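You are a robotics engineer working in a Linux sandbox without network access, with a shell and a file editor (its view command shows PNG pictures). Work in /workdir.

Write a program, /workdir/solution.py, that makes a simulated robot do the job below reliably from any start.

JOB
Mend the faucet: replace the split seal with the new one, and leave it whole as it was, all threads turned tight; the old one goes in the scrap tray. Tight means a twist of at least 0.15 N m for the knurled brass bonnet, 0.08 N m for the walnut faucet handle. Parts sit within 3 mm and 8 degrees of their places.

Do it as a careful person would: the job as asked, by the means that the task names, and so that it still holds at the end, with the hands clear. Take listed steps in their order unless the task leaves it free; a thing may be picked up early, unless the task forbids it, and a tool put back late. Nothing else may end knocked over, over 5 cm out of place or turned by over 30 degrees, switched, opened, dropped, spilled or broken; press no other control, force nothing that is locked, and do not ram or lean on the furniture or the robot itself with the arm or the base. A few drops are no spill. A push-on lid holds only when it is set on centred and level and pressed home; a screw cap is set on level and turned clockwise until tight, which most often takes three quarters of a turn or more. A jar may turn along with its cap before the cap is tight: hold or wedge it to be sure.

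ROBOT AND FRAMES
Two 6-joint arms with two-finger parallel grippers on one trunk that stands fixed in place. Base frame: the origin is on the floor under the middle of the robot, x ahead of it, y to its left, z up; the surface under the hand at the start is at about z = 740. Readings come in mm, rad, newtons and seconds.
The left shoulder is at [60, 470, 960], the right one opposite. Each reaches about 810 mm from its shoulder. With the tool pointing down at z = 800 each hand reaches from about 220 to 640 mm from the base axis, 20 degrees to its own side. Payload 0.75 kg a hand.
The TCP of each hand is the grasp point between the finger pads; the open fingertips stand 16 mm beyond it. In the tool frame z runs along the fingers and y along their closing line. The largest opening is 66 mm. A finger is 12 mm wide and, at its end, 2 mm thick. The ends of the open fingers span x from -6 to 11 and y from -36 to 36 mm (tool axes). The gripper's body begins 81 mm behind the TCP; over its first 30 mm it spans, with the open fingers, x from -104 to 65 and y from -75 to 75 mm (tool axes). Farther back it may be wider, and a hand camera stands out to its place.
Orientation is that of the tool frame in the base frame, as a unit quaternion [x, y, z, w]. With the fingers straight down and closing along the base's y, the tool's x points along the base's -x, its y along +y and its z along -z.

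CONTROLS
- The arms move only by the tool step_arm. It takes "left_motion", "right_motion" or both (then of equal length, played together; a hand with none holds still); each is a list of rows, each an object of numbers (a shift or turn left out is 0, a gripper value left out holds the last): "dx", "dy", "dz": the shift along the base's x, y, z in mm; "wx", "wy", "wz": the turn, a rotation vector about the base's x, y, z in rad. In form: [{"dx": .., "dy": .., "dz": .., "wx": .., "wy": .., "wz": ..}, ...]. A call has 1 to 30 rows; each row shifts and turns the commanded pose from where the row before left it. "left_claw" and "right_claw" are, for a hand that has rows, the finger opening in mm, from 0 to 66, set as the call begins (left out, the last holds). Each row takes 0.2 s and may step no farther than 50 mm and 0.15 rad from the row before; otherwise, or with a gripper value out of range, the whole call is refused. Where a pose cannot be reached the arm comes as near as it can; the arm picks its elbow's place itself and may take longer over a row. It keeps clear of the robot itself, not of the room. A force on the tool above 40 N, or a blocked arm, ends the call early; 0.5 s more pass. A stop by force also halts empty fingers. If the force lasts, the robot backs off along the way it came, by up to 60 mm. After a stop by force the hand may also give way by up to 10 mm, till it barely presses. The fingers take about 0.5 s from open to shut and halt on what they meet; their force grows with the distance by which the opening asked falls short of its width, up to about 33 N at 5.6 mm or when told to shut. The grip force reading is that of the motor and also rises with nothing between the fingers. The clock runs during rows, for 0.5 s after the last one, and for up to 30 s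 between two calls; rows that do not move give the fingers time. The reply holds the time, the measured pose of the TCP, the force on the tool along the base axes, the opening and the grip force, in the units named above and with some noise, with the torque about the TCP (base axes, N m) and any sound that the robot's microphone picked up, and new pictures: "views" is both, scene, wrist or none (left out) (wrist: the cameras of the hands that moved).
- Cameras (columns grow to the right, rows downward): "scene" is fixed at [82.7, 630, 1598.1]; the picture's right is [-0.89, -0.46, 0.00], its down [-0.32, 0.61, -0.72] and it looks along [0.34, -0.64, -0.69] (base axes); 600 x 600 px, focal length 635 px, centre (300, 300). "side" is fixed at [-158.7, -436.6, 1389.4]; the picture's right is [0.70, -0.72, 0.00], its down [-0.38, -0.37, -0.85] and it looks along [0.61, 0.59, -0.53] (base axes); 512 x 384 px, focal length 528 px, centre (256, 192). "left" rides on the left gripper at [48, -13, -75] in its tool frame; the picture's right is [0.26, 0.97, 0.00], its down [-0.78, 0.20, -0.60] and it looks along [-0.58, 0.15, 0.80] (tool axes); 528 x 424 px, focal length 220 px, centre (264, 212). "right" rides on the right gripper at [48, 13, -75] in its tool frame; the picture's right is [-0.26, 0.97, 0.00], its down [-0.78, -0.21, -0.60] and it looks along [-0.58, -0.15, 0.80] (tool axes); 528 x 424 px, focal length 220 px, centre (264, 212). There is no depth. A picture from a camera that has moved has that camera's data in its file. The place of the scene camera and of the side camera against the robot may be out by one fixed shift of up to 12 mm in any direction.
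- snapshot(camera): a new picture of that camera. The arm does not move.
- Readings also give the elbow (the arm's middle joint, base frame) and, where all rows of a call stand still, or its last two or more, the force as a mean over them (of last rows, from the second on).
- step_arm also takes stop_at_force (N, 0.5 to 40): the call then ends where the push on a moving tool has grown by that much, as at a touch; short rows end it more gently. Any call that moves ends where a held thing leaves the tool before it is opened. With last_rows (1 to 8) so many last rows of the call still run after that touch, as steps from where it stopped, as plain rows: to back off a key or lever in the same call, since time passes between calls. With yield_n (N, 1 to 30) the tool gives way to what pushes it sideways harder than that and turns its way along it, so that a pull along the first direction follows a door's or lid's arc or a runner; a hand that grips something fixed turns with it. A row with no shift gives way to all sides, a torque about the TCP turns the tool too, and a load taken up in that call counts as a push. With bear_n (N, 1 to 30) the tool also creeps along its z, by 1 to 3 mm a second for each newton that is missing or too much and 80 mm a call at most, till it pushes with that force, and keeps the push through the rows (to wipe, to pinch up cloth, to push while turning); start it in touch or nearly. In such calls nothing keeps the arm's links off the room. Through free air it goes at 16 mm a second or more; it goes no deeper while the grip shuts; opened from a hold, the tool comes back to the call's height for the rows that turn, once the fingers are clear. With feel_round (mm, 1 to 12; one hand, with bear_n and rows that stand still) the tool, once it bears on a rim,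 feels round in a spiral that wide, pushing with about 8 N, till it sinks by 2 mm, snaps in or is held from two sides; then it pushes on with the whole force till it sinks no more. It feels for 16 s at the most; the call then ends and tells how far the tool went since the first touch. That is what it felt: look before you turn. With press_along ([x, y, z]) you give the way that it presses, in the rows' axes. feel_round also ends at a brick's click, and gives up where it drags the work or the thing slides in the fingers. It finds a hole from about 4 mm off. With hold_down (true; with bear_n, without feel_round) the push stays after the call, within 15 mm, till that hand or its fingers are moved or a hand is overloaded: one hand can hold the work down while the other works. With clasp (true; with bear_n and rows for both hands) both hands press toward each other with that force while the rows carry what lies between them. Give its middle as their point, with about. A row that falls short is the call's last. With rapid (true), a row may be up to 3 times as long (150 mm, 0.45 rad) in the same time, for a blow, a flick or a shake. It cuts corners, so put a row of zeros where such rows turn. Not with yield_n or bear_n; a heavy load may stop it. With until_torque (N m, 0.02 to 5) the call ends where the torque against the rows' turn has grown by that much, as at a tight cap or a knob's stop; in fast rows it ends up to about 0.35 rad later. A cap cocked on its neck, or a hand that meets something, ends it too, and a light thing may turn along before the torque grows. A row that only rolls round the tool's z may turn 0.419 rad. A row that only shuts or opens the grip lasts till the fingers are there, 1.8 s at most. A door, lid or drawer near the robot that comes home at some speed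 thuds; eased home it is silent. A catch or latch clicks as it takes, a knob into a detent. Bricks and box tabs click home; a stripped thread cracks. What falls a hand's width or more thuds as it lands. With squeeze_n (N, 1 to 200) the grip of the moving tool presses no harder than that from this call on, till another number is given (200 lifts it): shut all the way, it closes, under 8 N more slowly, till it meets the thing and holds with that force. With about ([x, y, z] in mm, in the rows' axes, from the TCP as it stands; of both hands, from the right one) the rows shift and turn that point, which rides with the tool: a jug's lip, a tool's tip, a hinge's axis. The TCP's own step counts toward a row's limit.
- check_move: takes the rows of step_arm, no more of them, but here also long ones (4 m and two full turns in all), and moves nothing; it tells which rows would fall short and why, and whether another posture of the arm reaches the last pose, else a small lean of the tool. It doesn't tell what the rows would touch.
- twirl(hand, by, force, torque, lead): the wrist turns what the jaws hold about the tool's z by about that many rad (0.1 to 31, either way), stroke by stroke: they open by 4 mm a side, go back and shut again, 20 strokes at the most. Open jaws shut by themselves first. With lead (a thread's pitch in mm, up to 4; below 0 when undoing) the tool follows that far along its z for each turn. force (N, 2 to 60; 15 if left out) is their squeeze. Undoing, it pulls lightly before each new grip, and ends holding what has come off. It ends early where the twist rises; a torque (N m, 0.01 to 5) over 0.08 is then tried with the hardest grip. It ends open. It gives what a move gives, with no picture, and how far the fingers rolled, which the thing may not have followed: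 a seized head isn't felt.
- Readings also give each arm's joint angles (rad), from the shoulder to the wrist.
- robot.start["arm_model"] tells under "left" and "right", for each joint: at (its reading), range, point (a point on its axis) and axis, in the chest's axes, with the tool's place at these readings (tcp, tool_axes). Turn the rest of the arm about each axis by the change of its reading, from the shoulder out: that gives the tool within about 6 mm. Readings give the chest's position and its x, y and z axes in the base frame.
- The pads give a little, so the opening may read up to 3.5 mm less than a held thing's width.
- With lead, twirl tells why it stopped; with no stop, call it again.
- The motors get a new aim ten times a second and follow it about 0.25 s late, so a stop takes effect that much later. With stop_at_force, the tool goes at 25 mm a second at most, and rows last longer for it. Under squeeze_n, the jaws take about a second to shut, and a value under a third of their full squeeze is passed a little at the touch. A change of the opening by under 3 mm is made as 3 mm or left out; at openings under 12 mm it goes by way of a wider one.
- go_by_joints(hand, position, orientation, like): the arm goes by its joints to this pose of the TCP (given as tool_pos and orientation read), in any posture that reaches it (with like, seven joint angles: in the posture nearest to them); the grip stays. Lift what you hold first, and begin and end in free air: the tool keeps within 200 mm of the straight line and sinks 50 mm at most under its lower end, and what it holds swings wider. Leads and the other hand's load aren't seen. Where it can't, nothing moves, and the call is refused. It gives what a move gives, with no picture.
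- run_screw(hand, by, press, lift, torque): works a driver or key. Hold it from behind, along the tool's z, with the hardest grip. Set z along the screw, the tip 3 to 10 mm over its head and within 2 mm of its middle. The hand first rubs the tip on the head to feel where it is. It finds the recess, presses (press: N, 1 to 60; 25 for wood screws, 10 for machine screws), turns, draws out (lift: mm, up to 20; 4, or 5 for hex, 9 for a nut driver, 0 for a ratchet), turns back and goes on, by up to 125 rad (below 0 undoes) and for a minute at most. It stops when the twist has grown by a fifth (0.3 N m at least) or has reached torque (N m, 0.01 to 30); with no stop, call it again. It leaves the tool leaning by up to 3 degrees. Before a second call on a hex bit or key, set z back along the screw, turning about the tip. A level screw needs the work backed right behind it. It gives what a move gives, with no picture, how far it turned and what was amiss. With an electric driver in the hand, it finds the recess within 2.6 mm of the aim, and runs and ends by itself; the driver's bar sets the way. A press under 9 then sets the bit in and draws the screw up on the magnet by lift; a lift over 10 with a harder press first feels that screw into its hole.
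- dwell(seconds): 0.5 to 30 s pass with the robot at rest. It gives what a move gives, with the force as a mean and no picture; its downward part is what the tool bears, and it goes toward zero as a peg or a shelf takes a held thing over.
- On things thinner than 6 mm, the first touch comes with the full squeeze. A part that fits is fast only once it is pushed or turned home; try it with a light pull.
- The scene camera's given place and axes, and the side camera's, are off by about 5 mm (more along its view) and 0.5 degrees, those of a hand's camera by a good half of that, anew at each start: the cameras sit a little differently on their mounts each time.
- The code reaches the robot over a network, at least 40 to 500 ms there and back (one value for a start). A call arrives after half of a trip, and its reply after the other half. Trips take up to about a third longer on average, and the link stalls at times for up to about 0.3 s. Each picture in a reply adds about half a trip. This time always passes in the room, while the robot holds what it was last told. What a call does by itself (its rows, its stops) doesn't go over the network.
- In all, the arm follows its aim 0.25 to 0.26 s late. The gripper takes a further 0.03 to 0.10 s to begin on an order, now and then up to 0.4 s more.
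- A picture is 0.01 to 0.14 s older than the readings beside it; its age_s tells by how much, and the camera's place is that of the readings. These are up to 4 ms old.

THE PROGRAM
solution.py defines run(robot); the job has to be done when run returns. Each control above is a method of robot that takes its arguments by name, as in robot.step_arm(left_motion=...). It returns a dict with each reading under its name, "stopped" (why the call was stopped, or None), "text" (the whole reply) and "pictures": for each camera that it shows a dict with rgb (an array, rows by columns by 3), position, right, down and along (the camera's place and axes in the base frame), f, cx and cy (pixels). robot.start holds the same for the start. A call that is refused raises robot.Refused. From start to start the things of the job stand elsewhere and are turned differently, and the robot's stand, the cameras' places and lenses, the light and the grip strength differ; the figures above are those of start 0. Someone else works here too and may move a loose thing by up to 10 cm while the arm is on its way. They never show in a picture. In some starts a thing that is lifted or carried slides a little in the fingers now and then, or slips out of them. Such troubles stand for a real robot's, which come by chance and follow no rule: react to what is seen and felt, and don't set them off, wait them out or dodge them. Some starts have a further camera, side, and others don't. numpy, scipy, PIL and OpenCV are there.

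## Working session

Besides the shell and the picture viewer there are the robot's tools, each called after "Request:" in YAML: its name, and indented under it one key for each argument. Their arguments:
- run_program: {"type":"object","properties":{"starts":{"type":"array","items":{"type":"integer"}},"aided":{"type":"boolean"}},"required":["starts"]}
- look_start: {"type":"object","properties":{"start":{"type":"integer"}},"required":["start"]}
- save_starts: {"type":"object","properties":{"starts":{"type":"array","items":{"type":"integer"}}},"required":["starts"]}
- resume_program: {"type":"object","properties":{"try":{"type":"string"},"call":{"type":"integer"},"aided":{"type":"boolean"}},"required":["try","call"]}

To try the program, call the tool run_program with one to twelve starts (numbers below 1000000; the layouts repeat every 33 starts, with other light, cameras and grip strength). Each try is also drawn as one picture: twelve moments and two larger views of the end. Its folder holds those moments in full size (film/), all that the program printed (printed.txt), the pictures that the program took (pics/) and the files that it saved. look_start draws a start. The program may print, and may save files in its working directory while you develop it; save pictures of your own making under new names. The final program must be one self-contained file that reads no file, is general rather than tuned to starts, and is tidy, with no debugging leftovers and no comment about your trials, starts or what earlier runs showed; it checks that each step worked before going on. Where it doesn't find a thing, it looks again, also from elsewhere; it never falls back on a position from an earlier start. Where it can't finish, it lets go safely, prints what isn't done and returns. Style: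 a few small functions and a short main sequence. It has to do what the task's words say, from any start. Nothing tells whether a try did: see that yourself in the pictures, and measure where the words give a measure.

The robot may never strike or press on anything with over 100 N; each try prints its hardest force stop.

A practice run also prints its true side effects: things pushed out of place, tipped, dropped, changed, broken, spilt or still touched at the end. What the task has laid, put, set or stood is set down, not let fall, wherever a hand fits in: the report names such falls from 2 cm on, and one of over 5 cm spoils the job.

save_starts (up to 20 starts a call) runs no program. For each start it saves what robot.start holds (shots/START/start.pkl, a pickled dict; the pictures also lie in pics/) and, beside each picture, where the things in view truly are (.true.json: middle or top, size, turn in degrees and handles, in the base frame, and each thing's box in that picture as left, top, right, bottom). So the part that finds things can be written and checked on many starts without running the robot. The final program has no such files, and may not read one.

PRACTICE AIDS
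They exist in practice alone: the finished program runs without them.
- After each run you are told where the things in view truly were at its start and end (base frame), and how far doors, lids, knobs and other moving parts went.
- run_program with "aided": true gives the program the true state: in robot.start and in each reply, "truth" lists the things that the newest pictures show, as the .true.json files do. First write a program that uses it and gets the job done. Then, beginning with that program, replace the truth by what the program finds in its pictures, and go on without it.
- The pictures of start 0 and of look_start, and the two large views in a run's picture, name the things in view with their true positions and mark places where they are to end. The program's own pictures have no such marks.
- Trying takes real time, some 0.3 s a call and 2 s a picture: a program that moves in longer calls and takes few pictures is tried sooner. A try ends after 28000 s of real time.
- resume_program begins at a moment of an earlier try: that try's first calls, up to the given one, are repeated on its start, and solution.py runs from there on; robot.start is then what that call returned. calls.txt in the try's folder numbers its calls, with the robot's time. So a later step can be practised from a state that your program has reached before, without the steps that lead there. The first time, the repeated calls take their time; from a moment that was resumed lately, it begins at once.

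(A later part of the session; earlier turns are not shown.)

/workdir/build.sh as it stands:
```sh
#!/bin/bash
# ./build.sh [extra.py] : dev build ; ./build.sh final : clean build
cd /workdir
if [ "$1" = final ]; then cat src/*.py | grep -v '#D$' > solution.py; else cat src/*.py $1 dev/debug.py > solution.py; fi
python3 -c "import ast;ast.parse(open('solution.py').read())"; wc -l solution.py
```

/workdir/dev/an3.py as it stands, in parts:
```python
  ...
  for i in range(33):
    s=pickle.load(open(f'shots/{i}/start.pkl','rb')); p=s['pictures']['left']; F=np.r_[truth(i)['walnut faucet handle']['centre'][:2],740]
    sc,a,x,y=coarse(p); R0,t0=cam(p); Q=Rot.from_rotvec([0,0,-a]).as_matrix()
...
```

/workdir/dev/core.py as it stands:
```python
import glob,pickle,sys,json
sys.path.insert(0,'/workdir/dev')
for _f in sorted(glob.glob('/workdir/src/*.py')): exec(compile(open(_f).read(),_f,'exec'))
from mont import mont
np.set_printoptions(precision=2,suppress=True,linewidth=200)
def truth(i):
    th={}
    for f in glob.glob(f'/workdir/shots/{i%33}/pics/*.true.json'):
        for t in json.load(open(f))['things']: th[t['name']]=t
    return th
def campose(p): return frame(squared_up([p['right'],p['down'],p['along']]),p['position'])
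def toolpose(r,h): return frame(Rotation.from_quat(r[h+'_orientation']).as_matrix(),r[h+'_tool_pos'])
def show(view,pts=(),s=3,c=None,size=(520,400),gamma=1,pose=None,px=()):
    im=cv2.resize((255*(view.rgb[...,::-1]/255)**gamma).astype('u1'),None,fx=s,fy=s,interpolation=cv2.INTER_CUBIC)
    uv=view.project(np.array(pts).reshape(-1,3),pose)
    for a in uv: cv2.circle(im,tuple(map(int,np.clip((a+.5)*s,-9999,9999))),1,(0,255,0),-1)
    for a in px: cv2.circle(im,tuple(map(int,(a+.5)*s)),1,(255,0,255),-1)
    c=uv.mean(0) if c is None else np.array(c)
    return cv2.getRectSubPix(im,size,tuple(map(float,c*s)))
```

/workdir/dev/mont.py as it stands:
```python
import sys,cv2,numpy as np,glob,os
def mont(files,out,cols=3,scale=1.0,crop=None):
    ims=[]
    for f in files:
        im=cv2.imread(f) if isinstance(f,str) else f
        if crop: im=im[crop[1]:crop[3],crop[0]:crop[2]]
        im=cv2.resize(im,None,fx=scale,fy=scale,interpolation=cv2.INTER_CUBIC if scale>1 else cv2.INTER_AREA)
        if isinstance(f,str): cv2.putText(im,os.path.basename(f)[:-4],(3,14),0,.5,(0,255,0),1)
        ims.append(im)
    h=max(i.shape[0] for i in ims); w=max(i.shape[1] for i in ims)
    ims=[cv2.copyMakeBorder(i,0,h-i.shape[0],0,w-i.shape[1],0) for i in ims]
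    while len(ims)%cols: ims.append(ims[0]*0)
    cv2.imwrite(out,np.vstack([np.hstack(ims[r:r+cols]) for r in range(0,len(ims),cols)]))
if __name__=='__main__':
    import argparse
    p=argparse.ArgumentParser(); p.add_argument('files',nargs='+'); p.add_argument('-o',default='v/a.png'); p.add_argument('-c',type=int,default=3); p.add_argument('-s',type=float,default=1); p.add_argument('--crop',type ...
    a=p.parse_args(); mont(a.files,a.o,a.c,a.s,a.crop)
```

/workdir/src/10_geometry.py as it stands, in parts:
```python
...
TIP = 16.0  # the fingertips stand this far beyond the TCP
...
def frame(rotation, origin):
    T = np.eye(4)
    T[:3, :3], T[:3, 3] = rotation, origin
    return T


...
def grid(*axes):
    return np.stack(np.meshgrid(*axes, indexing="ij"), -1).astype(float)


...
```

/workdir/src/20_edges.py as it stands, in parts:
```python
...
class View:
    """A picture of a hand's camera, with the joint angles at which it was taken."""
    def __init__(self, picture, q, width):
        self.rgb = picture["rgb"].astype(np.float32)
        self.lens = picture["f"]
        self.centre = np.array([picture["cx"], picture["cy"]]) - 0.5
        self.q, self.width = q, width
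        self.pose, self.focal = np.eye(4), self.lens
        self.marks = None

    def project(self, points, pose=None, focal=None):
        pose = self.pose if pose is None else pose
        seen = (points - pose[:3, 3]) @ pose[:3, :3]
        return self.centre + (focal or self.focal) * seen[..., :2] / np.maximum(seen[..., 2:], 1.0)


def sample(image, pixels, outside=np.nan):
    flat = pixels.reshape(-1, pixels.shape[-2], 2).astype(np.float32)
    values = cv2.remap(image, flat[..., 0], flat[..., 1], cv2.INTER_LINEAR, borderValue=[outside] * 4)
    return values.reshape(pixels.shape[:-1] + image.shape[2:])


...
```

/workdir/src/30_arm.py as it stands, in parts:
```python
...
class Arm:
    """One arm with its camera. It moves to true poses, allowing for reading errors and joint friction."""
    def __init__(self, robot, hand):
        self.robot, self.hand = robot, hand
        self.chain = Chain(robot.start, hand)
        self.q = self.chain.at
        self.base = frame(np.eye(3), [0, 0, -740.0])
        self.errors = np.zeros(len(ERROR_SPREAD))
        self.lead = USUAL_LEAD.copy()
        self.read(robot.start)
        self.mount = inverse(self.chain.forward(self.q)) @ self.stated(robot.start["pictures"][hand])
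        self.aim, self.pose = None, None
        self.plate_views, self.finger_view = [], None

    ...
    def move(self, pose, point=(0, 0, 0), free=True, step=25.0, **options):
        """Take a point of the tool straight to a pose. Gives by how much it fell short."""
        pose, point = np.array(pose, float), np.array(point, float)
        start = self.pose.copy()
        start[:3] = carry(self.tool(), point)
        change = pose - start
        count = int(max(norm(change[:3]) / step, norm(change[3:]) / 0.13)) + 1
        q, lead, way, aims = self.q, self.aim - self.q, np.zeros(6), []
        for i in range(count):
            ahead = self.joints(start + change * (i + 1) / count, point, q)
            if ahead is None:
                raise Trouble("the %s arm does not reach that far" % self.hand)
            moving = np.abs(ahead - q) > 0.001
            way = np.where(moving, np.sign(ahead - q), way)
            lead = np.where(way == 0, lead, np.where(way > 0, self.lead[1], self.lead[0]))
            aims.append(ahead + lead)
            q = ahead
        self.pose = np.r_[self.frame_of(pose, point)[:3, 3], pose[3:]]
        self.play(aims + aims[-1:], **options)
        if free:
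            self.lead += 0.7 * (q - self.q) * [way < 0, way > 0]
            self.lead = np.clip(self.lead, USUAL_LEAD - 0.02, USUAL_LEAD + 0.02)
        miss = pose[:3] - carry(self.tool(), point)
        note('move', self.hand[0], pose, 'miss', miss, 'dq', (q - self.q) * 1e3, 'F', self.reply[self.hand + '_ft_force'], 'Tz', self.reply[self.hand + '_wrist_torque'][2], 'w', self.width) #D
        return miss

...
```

```bash
cd /workdir; grep -E "errors|fingers|match|plate" runs/012_start24/notes.txt | cut -c1-170; grep -E "errors|fingers" runs/012_start3/notes.txt | cut -c1-170 | sed -n '8,10p;16,20p'; grep -A200 bench runs/012_start24/notes.txt | sed -E 's/^[0-9]+ move l \[[^]]*\] //; s/ F .*//' | head -100 | cut -c1-90
```

```text
4 match 0.68 [454.  64.]
4 plate 183 188
4 errors 1 med 0.06 [-31.6 -17.3   1.8] [ 0.  -0.   0.3  0.   0.  -3.9  0.2 -0.6] [ 0.1 -0.3 -0.2] [-0.  0.  0.]
6 plate 144 145
6 errors 2 med 0.09 [-28.2  -7.2  -1.6] [ 0.1 -0.1  2.3  0.  -0.  -4.  -0.7 -2.8] [ 3.2 -1.1 -0.3] [0.1 0.  0. ]
8 plate 200 200
8 errors 3 med 0.08 [-26.8  -7.5  -1.6] [ 0.1 -0.1  2.7 -0.  -0.  -4.  -0.6 -3.1] [ 3.  -1.1 -0.5] [0.1 0.  0.1]
10 plate 85 85
10 errors 4 med 0.08 [-27.5  -6.5  -2.3] [ 0.1 -0.1  2.6 -0.1  0.  -4.  -0.7 -3. ] [ 2.5 -1.2 -0.4] [0.1 0.1 0.1]
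12 plate 137 138
12 errors 5 med 0.08 [-27.8  -6.7  -2.9] [ 0.2 -0.1  2.5 -0.   0.1 -4.  -0.8 -3. ] [ 2.3 -1.2 -1.7] [0.2 0.1 0.1]
14 plate 129 130
14 errors 6 med 0.08 [-28.   -7.   -1.5] [ 0.2 -0.1  2.6  0.   0.1 -4.1 -0.8 -3. ] [ 1.9 -1.8 -1.2] [0.2 0.2 0.1]
16 plate 186 188
16 errors 7 med 0.09 [-28.1  -7.1  -2.2] [ 0.1 -0.   2.6 -0.  -0.  -4.1 -0.7 -3. ] [ 1.8 -1.8 -1.2] [0.3 0.2 0.1]
18 plate 177 177
18 errors 8 med 0.08 [-28.   -7.1  -2.2] [ 0.1 -0.   2.7 -0.  -0.  -4.1 -0.7 -3.1] [ 1.9 -2.  -1.3] [0.2 0.2 0.2]
18 fingers [ 1.8 -2.  -2.5] 80
18 errors 8 med 0.09 [-27.9  -6.9  -2.4] [ 0.1 -0.1  2.7  0.2 -0.1 -4.1 -0.7 -3.1] [ 1.8 -2.2 -2.5] [0.2 0.2 0.1]
113 plate 132 144
113 errors 1 med 0.15 [-10.8  -5.9  -2.1] [ 0.  -0.  -0.  -0.1 -0.1  0.6 -0.7 -0.1] [0.  0.1 0.1] [-0. -0. -0.]
117 plate 144 144
117 errors 2 med 0.10 [-14.1   2.3  -0.7] [ 0.  -0.   2.4 -0.  -0.   0.6 -0.7  2.2] [ 3.4  1.1 -0.3] [0.1 0.1 0.1]
119 plate 155 163
119 errors 3 med 0.11 [-16.6   1.2  -4. ] [-0.  -0.1  3.7 -0.1 -0.1  0.9 -0.6  3.4] [ 2.9 -0.4 -1.4] [ 0. -0.  0.]
121 plate 172 181
121 errors 4 med 0.09 [-15.3   0.3  -3.5] [-0.1 -0.1  3.5 -0.1 -0.2  1.1 -0.6  3.2] [ 3.2 -0.2 -0.8] [ 0.1 -0.   0. ]
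123 plate 144 158
123 errors 5 med 0.10 [-16.    0.3  -3.6] [-0.1 -0.1  3.5 -0.1 -0.2  1.  -0.6  3.2] [ 3.2 -0.3 -0.9] [ 0.1 -0.   0. ]
123 fingers [ 3.8 -1.   0. ] 80
123 errors 5 med 0.09 [-15.8   1.   -2.9] [-0.1 -0.1  3.5 -0.  -0.3  1.  -0.6  3.2] [ 4.  -1.2 -0.2] [-0.   0.1  0. ]
18 fingers [ 3.4 -4.5 -8.8] 80
18 errors 7 med 0.08 [-35.4  -0.5  -2.5] [ 0.2 -0.2  2.8  0.2 -0.1 -3.8 -2.1 -1. ] [ 3.4 -5.1 -8.9] [-0.1  0.3 -0.1]
113 errors 1 med 0.09 [-19.6  11.   -3.9] [ 0.  -0.   1.1 -0.  -0.  -1.  -0.8 -2.4] [-0.2  0.1  0.2] [-0. -0. -0.]
125 fingers [-1.  -0.3  1.3] 80
125 errors 6 med 0.09 [-28.3  11.4  -2.4] [-0.1 -0.1  4.5  0.   0.2 -1.4 -1.4  0.8] [-1.  -0.2  1.4] [0.1 0.  0.2]
20 ## bench
miss [-0.4  1.  -0.9] dq [-1.1 -0.6  4.  -0.3 -1.   4. ]
miss [0.4 0.3 0.6] dq [-0.8 -4.4  5.5 -0.8 -7.5  1.8]
miss [-0.2  0.1  1.9] dq [-0.7 -2.  -3.4  1.7  6.7 -4.5]
miss [-1.4 -0.2 -0.1] dq [ 3.3 -2.9  5.4 -2.8 -2.   0.3]
miss [ 0.5 -0.5  0.7] dq [ 0.3  2.8 -7.3 -0.3  6.4 -2.9]
miss [-0.2 -0.3  0.2] dq [-0.3  2.  -4.   2.5  5.1 -2.6]
miss [-0.2 -0.3  0.2] dq [-0.3  2.  -4.   2.5  5.1 -2.6]
27 ## bench
miss [-0.   0.1 -0.8] dq [ -0.7  -4.1   9.5   1.4 -12.    5.2]
miss [-0.1 -0.1  0.1] dq [ 1.1 -2.7  4.2 -1.8 -5.4 -0.4]
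miss [-0.  -0.1  0.5] dq [-0.7  0.3 -2.3  2.   3.2 -3.1]
miss [-0.   0.3 -0.5] dq [-1.4  0.7  0.6  2.1  0.  -5.9]
miss [-0.3  0.2 -1.4] dq [-1.1  2.3  1.1  2.8 -0.3 -6. ]
miss [ 0.5 -0.2 -0.4] dq [-0.1  1.8 -1.7 -0.5 -0.5  6.4]
miss [ 0.6 -0.3  1.4] dq [ 1.4 -1.6 -2.3 -4.   0.3  5.3]
34 ## bench
miss [0.2 0.3 0.2] dq [-1.  -1.6  2.   0.6 -2.8 -1.5]
miss [-0.2 -0.1 -2.4] dq [ 0.7  5.9 -1.6 -0.4  1.3  3.8]
miss [-0.3 -0.6  2.1] dq [ 2.1 -5.1  1.1 -1.8 -0.5  2. ]
miss [-0.3 -0.4  1.3] dq [ 0.2 -5.   3.6  2.2 -4.1 -3.3]
miss [ 1.3  0.  -1.8] dq [ 0.2  5.7 -3.2 -4.4 -1.9  5. ]
miss [ 1.2  0.  -0.4] dq [-0.2  2.3 -2.4 -3.1 -1.7  1.9]
miss [0.9 0.2 0.3] dq [-0.2  0.3 -1.6 -3.1 -0.5  2. ]
41 ## bench
miss [-1.6 -1.5  0.5] dq [ 4.3  0.4 -2.4  0.3  5.5 -2.3]
miss [-1.5 -0.4 -0.6] dq [ 2.1  0.8  0.9  1.2  3.2 -1.8]
miss [0.1 0.4 0.8] dq [-2.2 -1.4 -0.6  3.7  2.1 -4.4]
miss [1.1 0.1 0.6] dq [-1.4 -1.3  0.1 -0.2 -3.8 -2.5]
miss [ 0.   0.6 -0.6] dq [-0.5  2.  -1.2 -1.6  3.  -1. ]
miss [ 0.1 -0.6  0.9] dq [ 0.4 -0.7 -2.   1.1  1.2  1. ]
miss [-0.6  0.7 -0.5] dq [ 0.5 -2.4  5.8 -2.8 -3.5  0.1]
48 ## bench
miss [-0.5  0.2  0.6] dq [ 0.1 -0.6 -0.9  0.4  4.2 -4. ]
miss [ 0.5 -0.3 -0.3] dq [-0.4 -0.8  2.5  0.9 -6.4  7. ]
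miss [0.8 0.1 0.7] dq [-2.9 -2.5  1.7  4.6 -4.6 -6.6]
miss [-0.3  0.3  1.8] dq [ 1.5 -2.6 -2.  -3.9  5.8  0.8]
miss [ 0.1 -0.5 -0.4] dq [ 0.5 -1.2  3.5  0.8 -6.7 -2.3]
miss [ 0.5  0.8 -0.7] dq [-2.3  1.9 -1.   0.8  1.1 -4.7]
miss [ 0.7  0.7 -0.2] dq [-1.3  1.4 -1.6 -1.9  1.  -2.9]
55 ## bench
miss [-1.3  0.2 -0.9] dq [ 1.7  1.2  1.2 -0.9  3.9  8. ]
miss [ 0.2 -1.2 -0. ] dq [ 0.8  0.3 -0.5  2.5 -3.5  1.5]
miss [ 0.6 -1.   1.9] dq [ 0.5 -3.7 -0.7  1.1 -3.1  3.8]
miss [0.3 0.3 1.6] dq [-3.2 -1.8 -2.8  5.7  4.5 -5.6]
miss [ 0.7  0.8 -1. ] dq [-2.1  2.6 -0.7 -0.2 -0.2 -0.5]
miss [-0.1 -0.4  0.3] dq [ 1.9  0.3 -1.6 -2.9  1.6  0.3]
miss [ 0.2 -0.9  0.9] dq [ 1.9 -0.3 -2.7 -1.6  0.9 -2.1]
62 ## bench
miss [0.8 0.8 0.6] dq [-2.6  0.1 -2.3  0.7  2.4 -3.5]
miss [0.8 0.4 1. ] dq [-2.7 -0.7 -2.3  2.7  1.8 -0.6]
miss [ 0.4 -0.1  1.2] dq [-0.6 -0.6 -3.2  0.7  3.2  0.4]
miss [-0.3  0.5  0.1] dq [-0.8 -2.3  3.4  0.8 -1.8 -0.2]
miss [-0.8 -0.1 -0.1] dq [ 1.8 -3.1  5.5 -1.8 -4.2 -1.3]
miss [-0.5 -0.2 -0.2] dq [ 1.5 -0.7  1.8 -1.1 -1.3  2.8]
miss [ 0.5  0.2 -0.3] dq [-1.2  0.9 -0.4  0.8 -1.1 -0.6]
69 ## bench
miss [ 0.3  1.3 -1.2] dq [-3.2 -0.6  5.1  1.1 -4.4 -2.7]
miss [-0.8 -0.3  0.4] dq [ 2.7 -1.7  1.3 -2.7  0.9  0.3]
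miss [-0.1  0.6  0.2] dq [-2.5 -1.4  1.4  3.9  0.8 -7. ]
miss [-0.2  0.7 -0.9] dq [-2.   1.2  1.4  2.6  0.7 -6.2]
miss [-0.1 -0.7  0.9] dq [ 0.3  1.9 -6.2  2.5  7.3 -1.5]
miss [0.5 0.2 2. ] dq [ 0.2 -5.1  1.5 -2.8 -2.3  2.3]
miss [-0.4  0.1 -0.7] dq [ 1.2  1.   0.7 -2.   0.5  2.9]
76 ## reapproach
miss [0.7 0.2 0.3] dq [-2.   3.7 -7.   2.2  7.  -0.6]
miss [-0.4  0.2  0.5] dq [ 0.7 -0.5 -1.  -1.3  3.8  2. ]
miss [ 0.3 -0.7 -0.4] dq [ 0.8  5.4 -7.5  0.2  6.3  0.8]
miss [ 0.1 -0.4  0.5] dq [ 1.2  2.1 -5.4 -1.3  5.7 -1.8]
miss [ 0.6  0.6 -0.5] dq [-1.5 -1.8  4.5 -0.3 -6.6 -2. ]
miss [1.4 0.5 0.2] dq [-1.3  0.2 -1.  -3.2 -2.7  4.1]
miss [-0.2 -0.5 -0.6] dq [ 0.8  0.9  0.6  1.  -1.6 -2.3]
miss [-0.8 -0.2 -0.2] dq [ 2.6 -4.   7.4 -3.1 -7.   3.8]
84 ## reapproach
miss [-0.7 -0.3  0.3] dq [ 2.1 -3.1  4.  -1.8 -3.1  1.8]
miss [-0.5 -0.6  0.1] dq [ 1.7  3.3 -6.  -0.2  8.3 -0. ]
miss [-0.2  0.7  0.2] dq [-2.6 -0.4 -0.1  4.   3.3 -8.5]
miss [-0.8 -0.1 -0.7] dq [0.6 0.7 1.2 1.3 1.2 0. ]
miss [-0.4 -0.7  0.3] dq [ 0.6  3.2 -6.4  2.7  8.2 -0.3]
miss [-0.  -0.4  0.4] dq [ 0.2  2.3 -5.5  1.1  6.4 -3.8]
miss [-0.2 -0.1 -2.4] dq [ 0.9  2.   5.1 -1.1 -6.9 -6.2]
miss [ 0.5 -0.8 -0.5] dq [-0.2  3.7 -4.6  2.6  1.5 -3. ]
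92 ## reapproach
miss [ 0.2 -1.5  1.4] dq [ 2.4  0.5 -5.9 -0.5  3.1  2.3]
miss [-0.6 -0.1  0.3] dq [ 1.7 -4.6  6.8 -2.  -6.4  2.4]
miss [-0.7  0.   0.5] dq [ 0.9 -3.8  4.4 -0.5 -2.7 -3.4]
miss [0.2 0.9 0. ] dq [-1.4 -1.4  2.3 -0.7 -1.1  1.1]
miss [0.4 0.3 0.1] dq [-1.2  0.2 -0.7  0.2  0.3  2.6]
miss [-0.3  0.3 -0.4] dq [ 0.  -1.   3.  -0.7 -2.2 -1.5]
miss [-0.3  0.4  0. ] dq [-0.5 -1.7  2.7  0.2 -1.1 -3.1]
miss [ 0.5 -0.8 -0.2] dq [ 1.8  3.1 -4.4 -2.7  1.4  5.1]
100 ## reapproach
miss [0.7 0.8 0.1] dq [-1.5  0.4 -0.9 -1.7  0.8 -1.4]
miss [-1.3 -1.   0.2] dq [ 2.2 -4.1  6.1  2.9 -5.6 -1. ]
miss [-0.1 -0.3  0.5] dq [ 0.7 -1.7  0.9 -0.3 -1.6  2.3]
miss [-0.   0.4  0.1] dq [ 0.4 -0.7  1.  -2.6 -0.1  1.7]
miss [ 0.6  0.5 -0.8] dq [-0.9  1.9 -0.5 -1.6 -1.  -2.9]
miss [ 0.6  0.7 -0.1] dq [-2.   1.5 -2.2  0.   2.3  0.5]
miss [-0.2 -0.1  0. ] dq [-0.   0.8 -1.3  1.   2.1 -0.6]
miss [-0.7 -0.2 -0.2] dq [ 2.   0.   0.5 -1.9  1.5  0.7]
```

```bash
cd /workdir
sed -i 's/self.lead += 0.7 \*/self.lead += 0.45 */' src/30_arm.py
cat >> dev/core.py <<'E'
def note(*a): pass
def tag(*a): pass
def load(run):
    out=[]
    for i,d in enumerate(pickle.load(open(f'/workdir/runs/{run}/views.pkl','rb'))):
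        v=View(dict(rgb=d['rgb'],f=220.4,cx=264.,cy=212.),d['q'],d['width']); v.__dict__.update({k:d[k] for k in d if k!='rgb'}); v.i=i; out.append(v)
    return out
E
cat > dev/m1.py <<'E'
from core import *
ims=[]
for i in range(33):
    s=pickle.load(open(f'shots/{i}/start.pkl','rb')); P=grid(np.arange(750,130,-3),np.arange(560,-400,-3),[740])[:,:,0]; out=np.zeros(P.shape,'f4')
    for n in ('scene',):
        p=s['pictures'][n]; v=View(p,None,66); v.pose=campose(p); out=sample(v.rgb,v.project(P),0)
    im=out[...,::-1].astype('u1').copy(); cv2.putText(im,str(i),(3,14),0,.5,(0,255,0)); ims.append(im)
mont(ims[:30],'v/a.png',5)
E
python3 dev/m1.py
```

```text
(no output)
```

View /workdir/v/a.png

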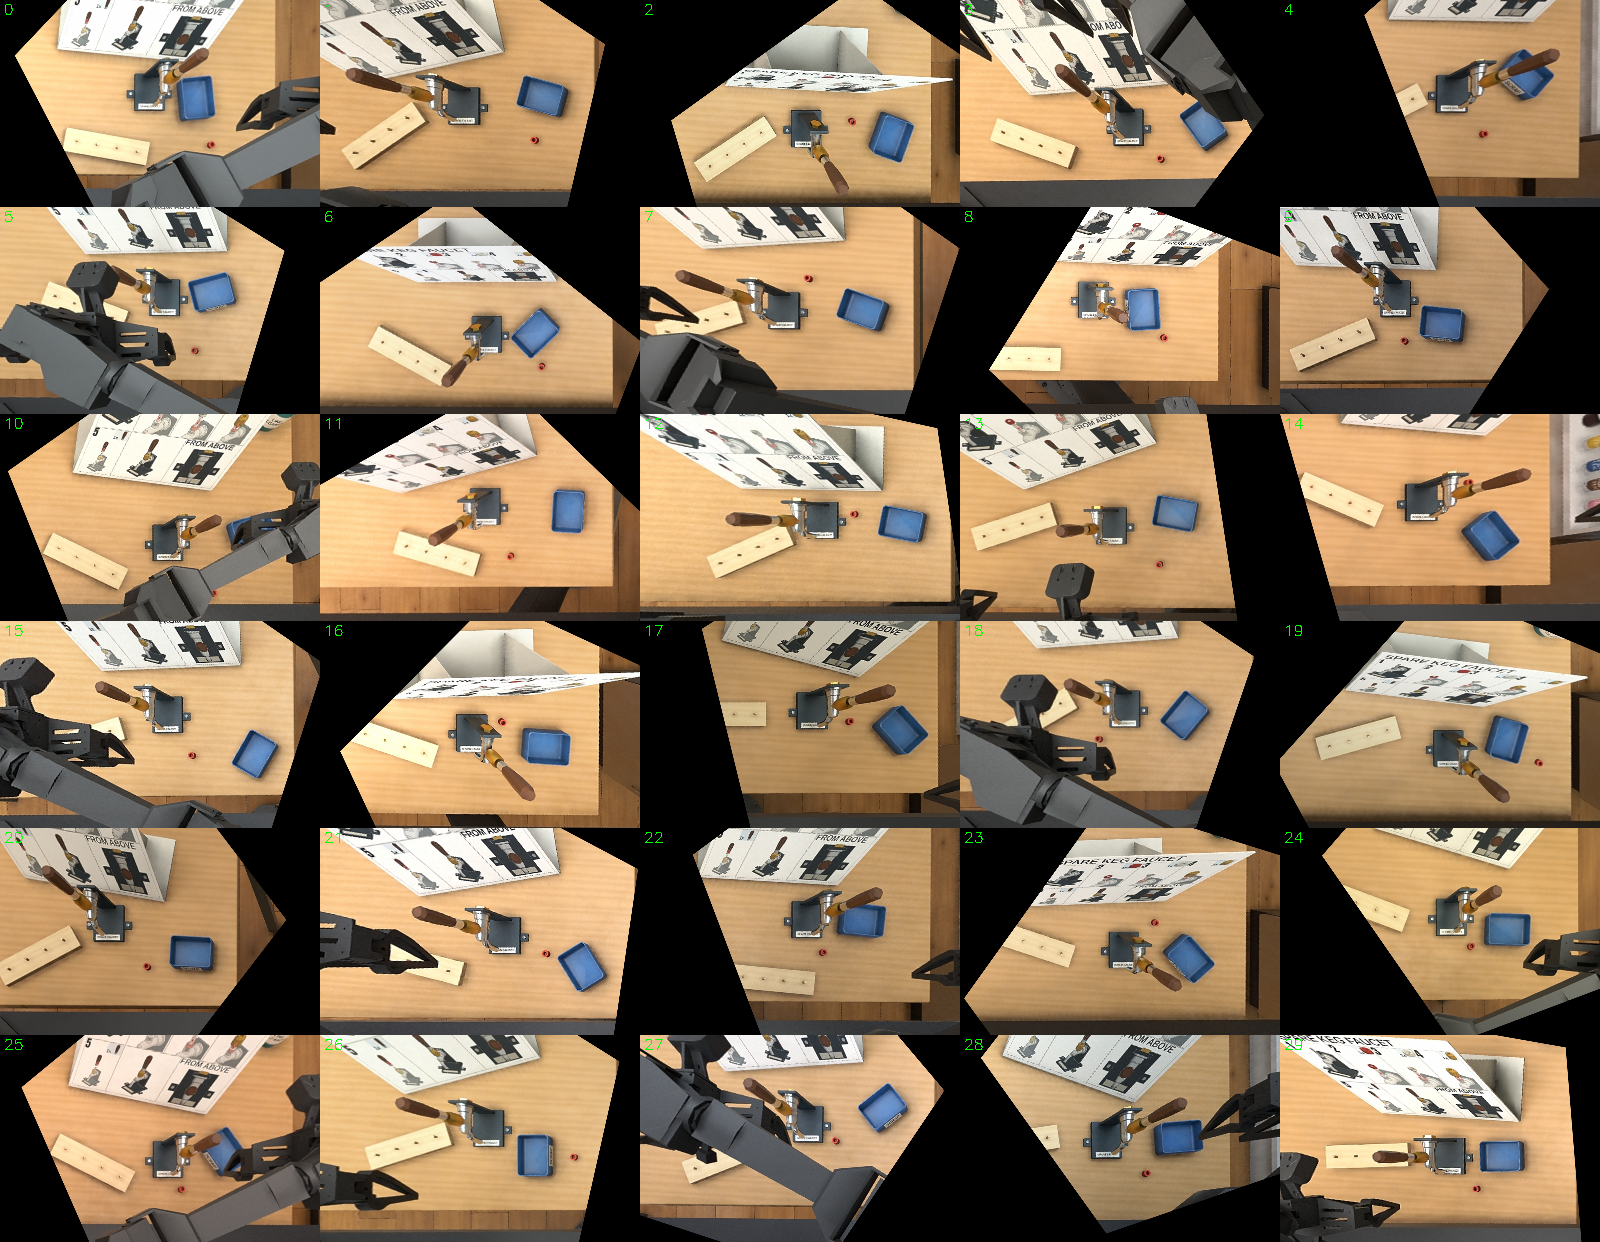

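```bash
cd /workdir
cat > src/50_table.py <<'E'

# ---------------------------------------------------------------- the table

CELL = 4.0
CELLS = grid(np.arange(-330, 261, CELL), np.arange(-460, 441, CELL), [0])[:, :, 0]
# Boxes (low corner, high corner, widens with the opening) that cover a hand, in the tool's frame.
HAND_BOXES = [((-7, -4, -5), (12, 4, TIP), 1), ((-18, -18, -50), (27, 18, -5), 1), ((-18, -38, -81), (20, 38, -50), 1),
              ((-28, -75, -112), (24, 75, -81), 0), ((-42, -40, -230), (42, 40, -112), 0),
              ((-105, -25, -135), (-28, 25, -88), 0), ((20, -28, -92), (62, 28, -62), 0)]


def tones(view):
    """The picture as (lightness, red over green, green over blue), each measured against the table's wood."""
    if view.tones is None:
        logs = np.log(cv2.GaussianBlur(view.rgb, (0, 0), 0.7) + 12)
        image = logs @ np.float32([[1 / 3, 1, 0], [1 / 3, -1, 1], [1 / 3, 0, -1]])
        seen = sample(image, view.project(CELLS[40:90:2, 50:180:2])).reshape(-1, 3)
        seen = seen[(seen[:, 0] > 4.4) & (seen[:, 1] > 0.05) & (seen[:, 2] > 0.15)]
        view.tones = image - (np.median(seen, 0) if len(seen) > 20 else (5.1, 0.25, 0.4)).astype(np.float32)
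    return view.tones


def is_wood(t):
    return (np.abs(t[..., 0]) < 0.45) & (np.abs(t[..., 1]) < 0.1) & (np.abs(t[..., 2]) < 0.12)

E
sed -i 's/        self.marks = None$/        self.marks = self.tones = None/' src/20_edges.py
cat > dev/m2.py <<'E'
from core import *
ims=[]
for run in sys.argv[1:]:
    V=[v for v in load(run) if v.i>0 and v.hand=='left'][:9]
    T=np.array([sample(tones(v),v.project(CELLS)) for v in V]); W=is_wood(T).sum(0)
    for k in (0,3): ims.append(sample(V[k].rgb,V[k].project(CELLS),0)[::-1,::-1,::-1].astype('u1'))
    ims.append(np.repeat(np.clip(W*80,0,255).astype('u1')[::-1,::-1,None],3,2))
    ims.append(np.clip(128+np.nan_to_num(T[3])*[150,500,400],0,255).astype('u1')[::-1,::-1])
mont(ims,'v/a.png',4,1.75)
E
python3 dev/m2.py 012_start24 012_start3
```

```text
(no output)
```

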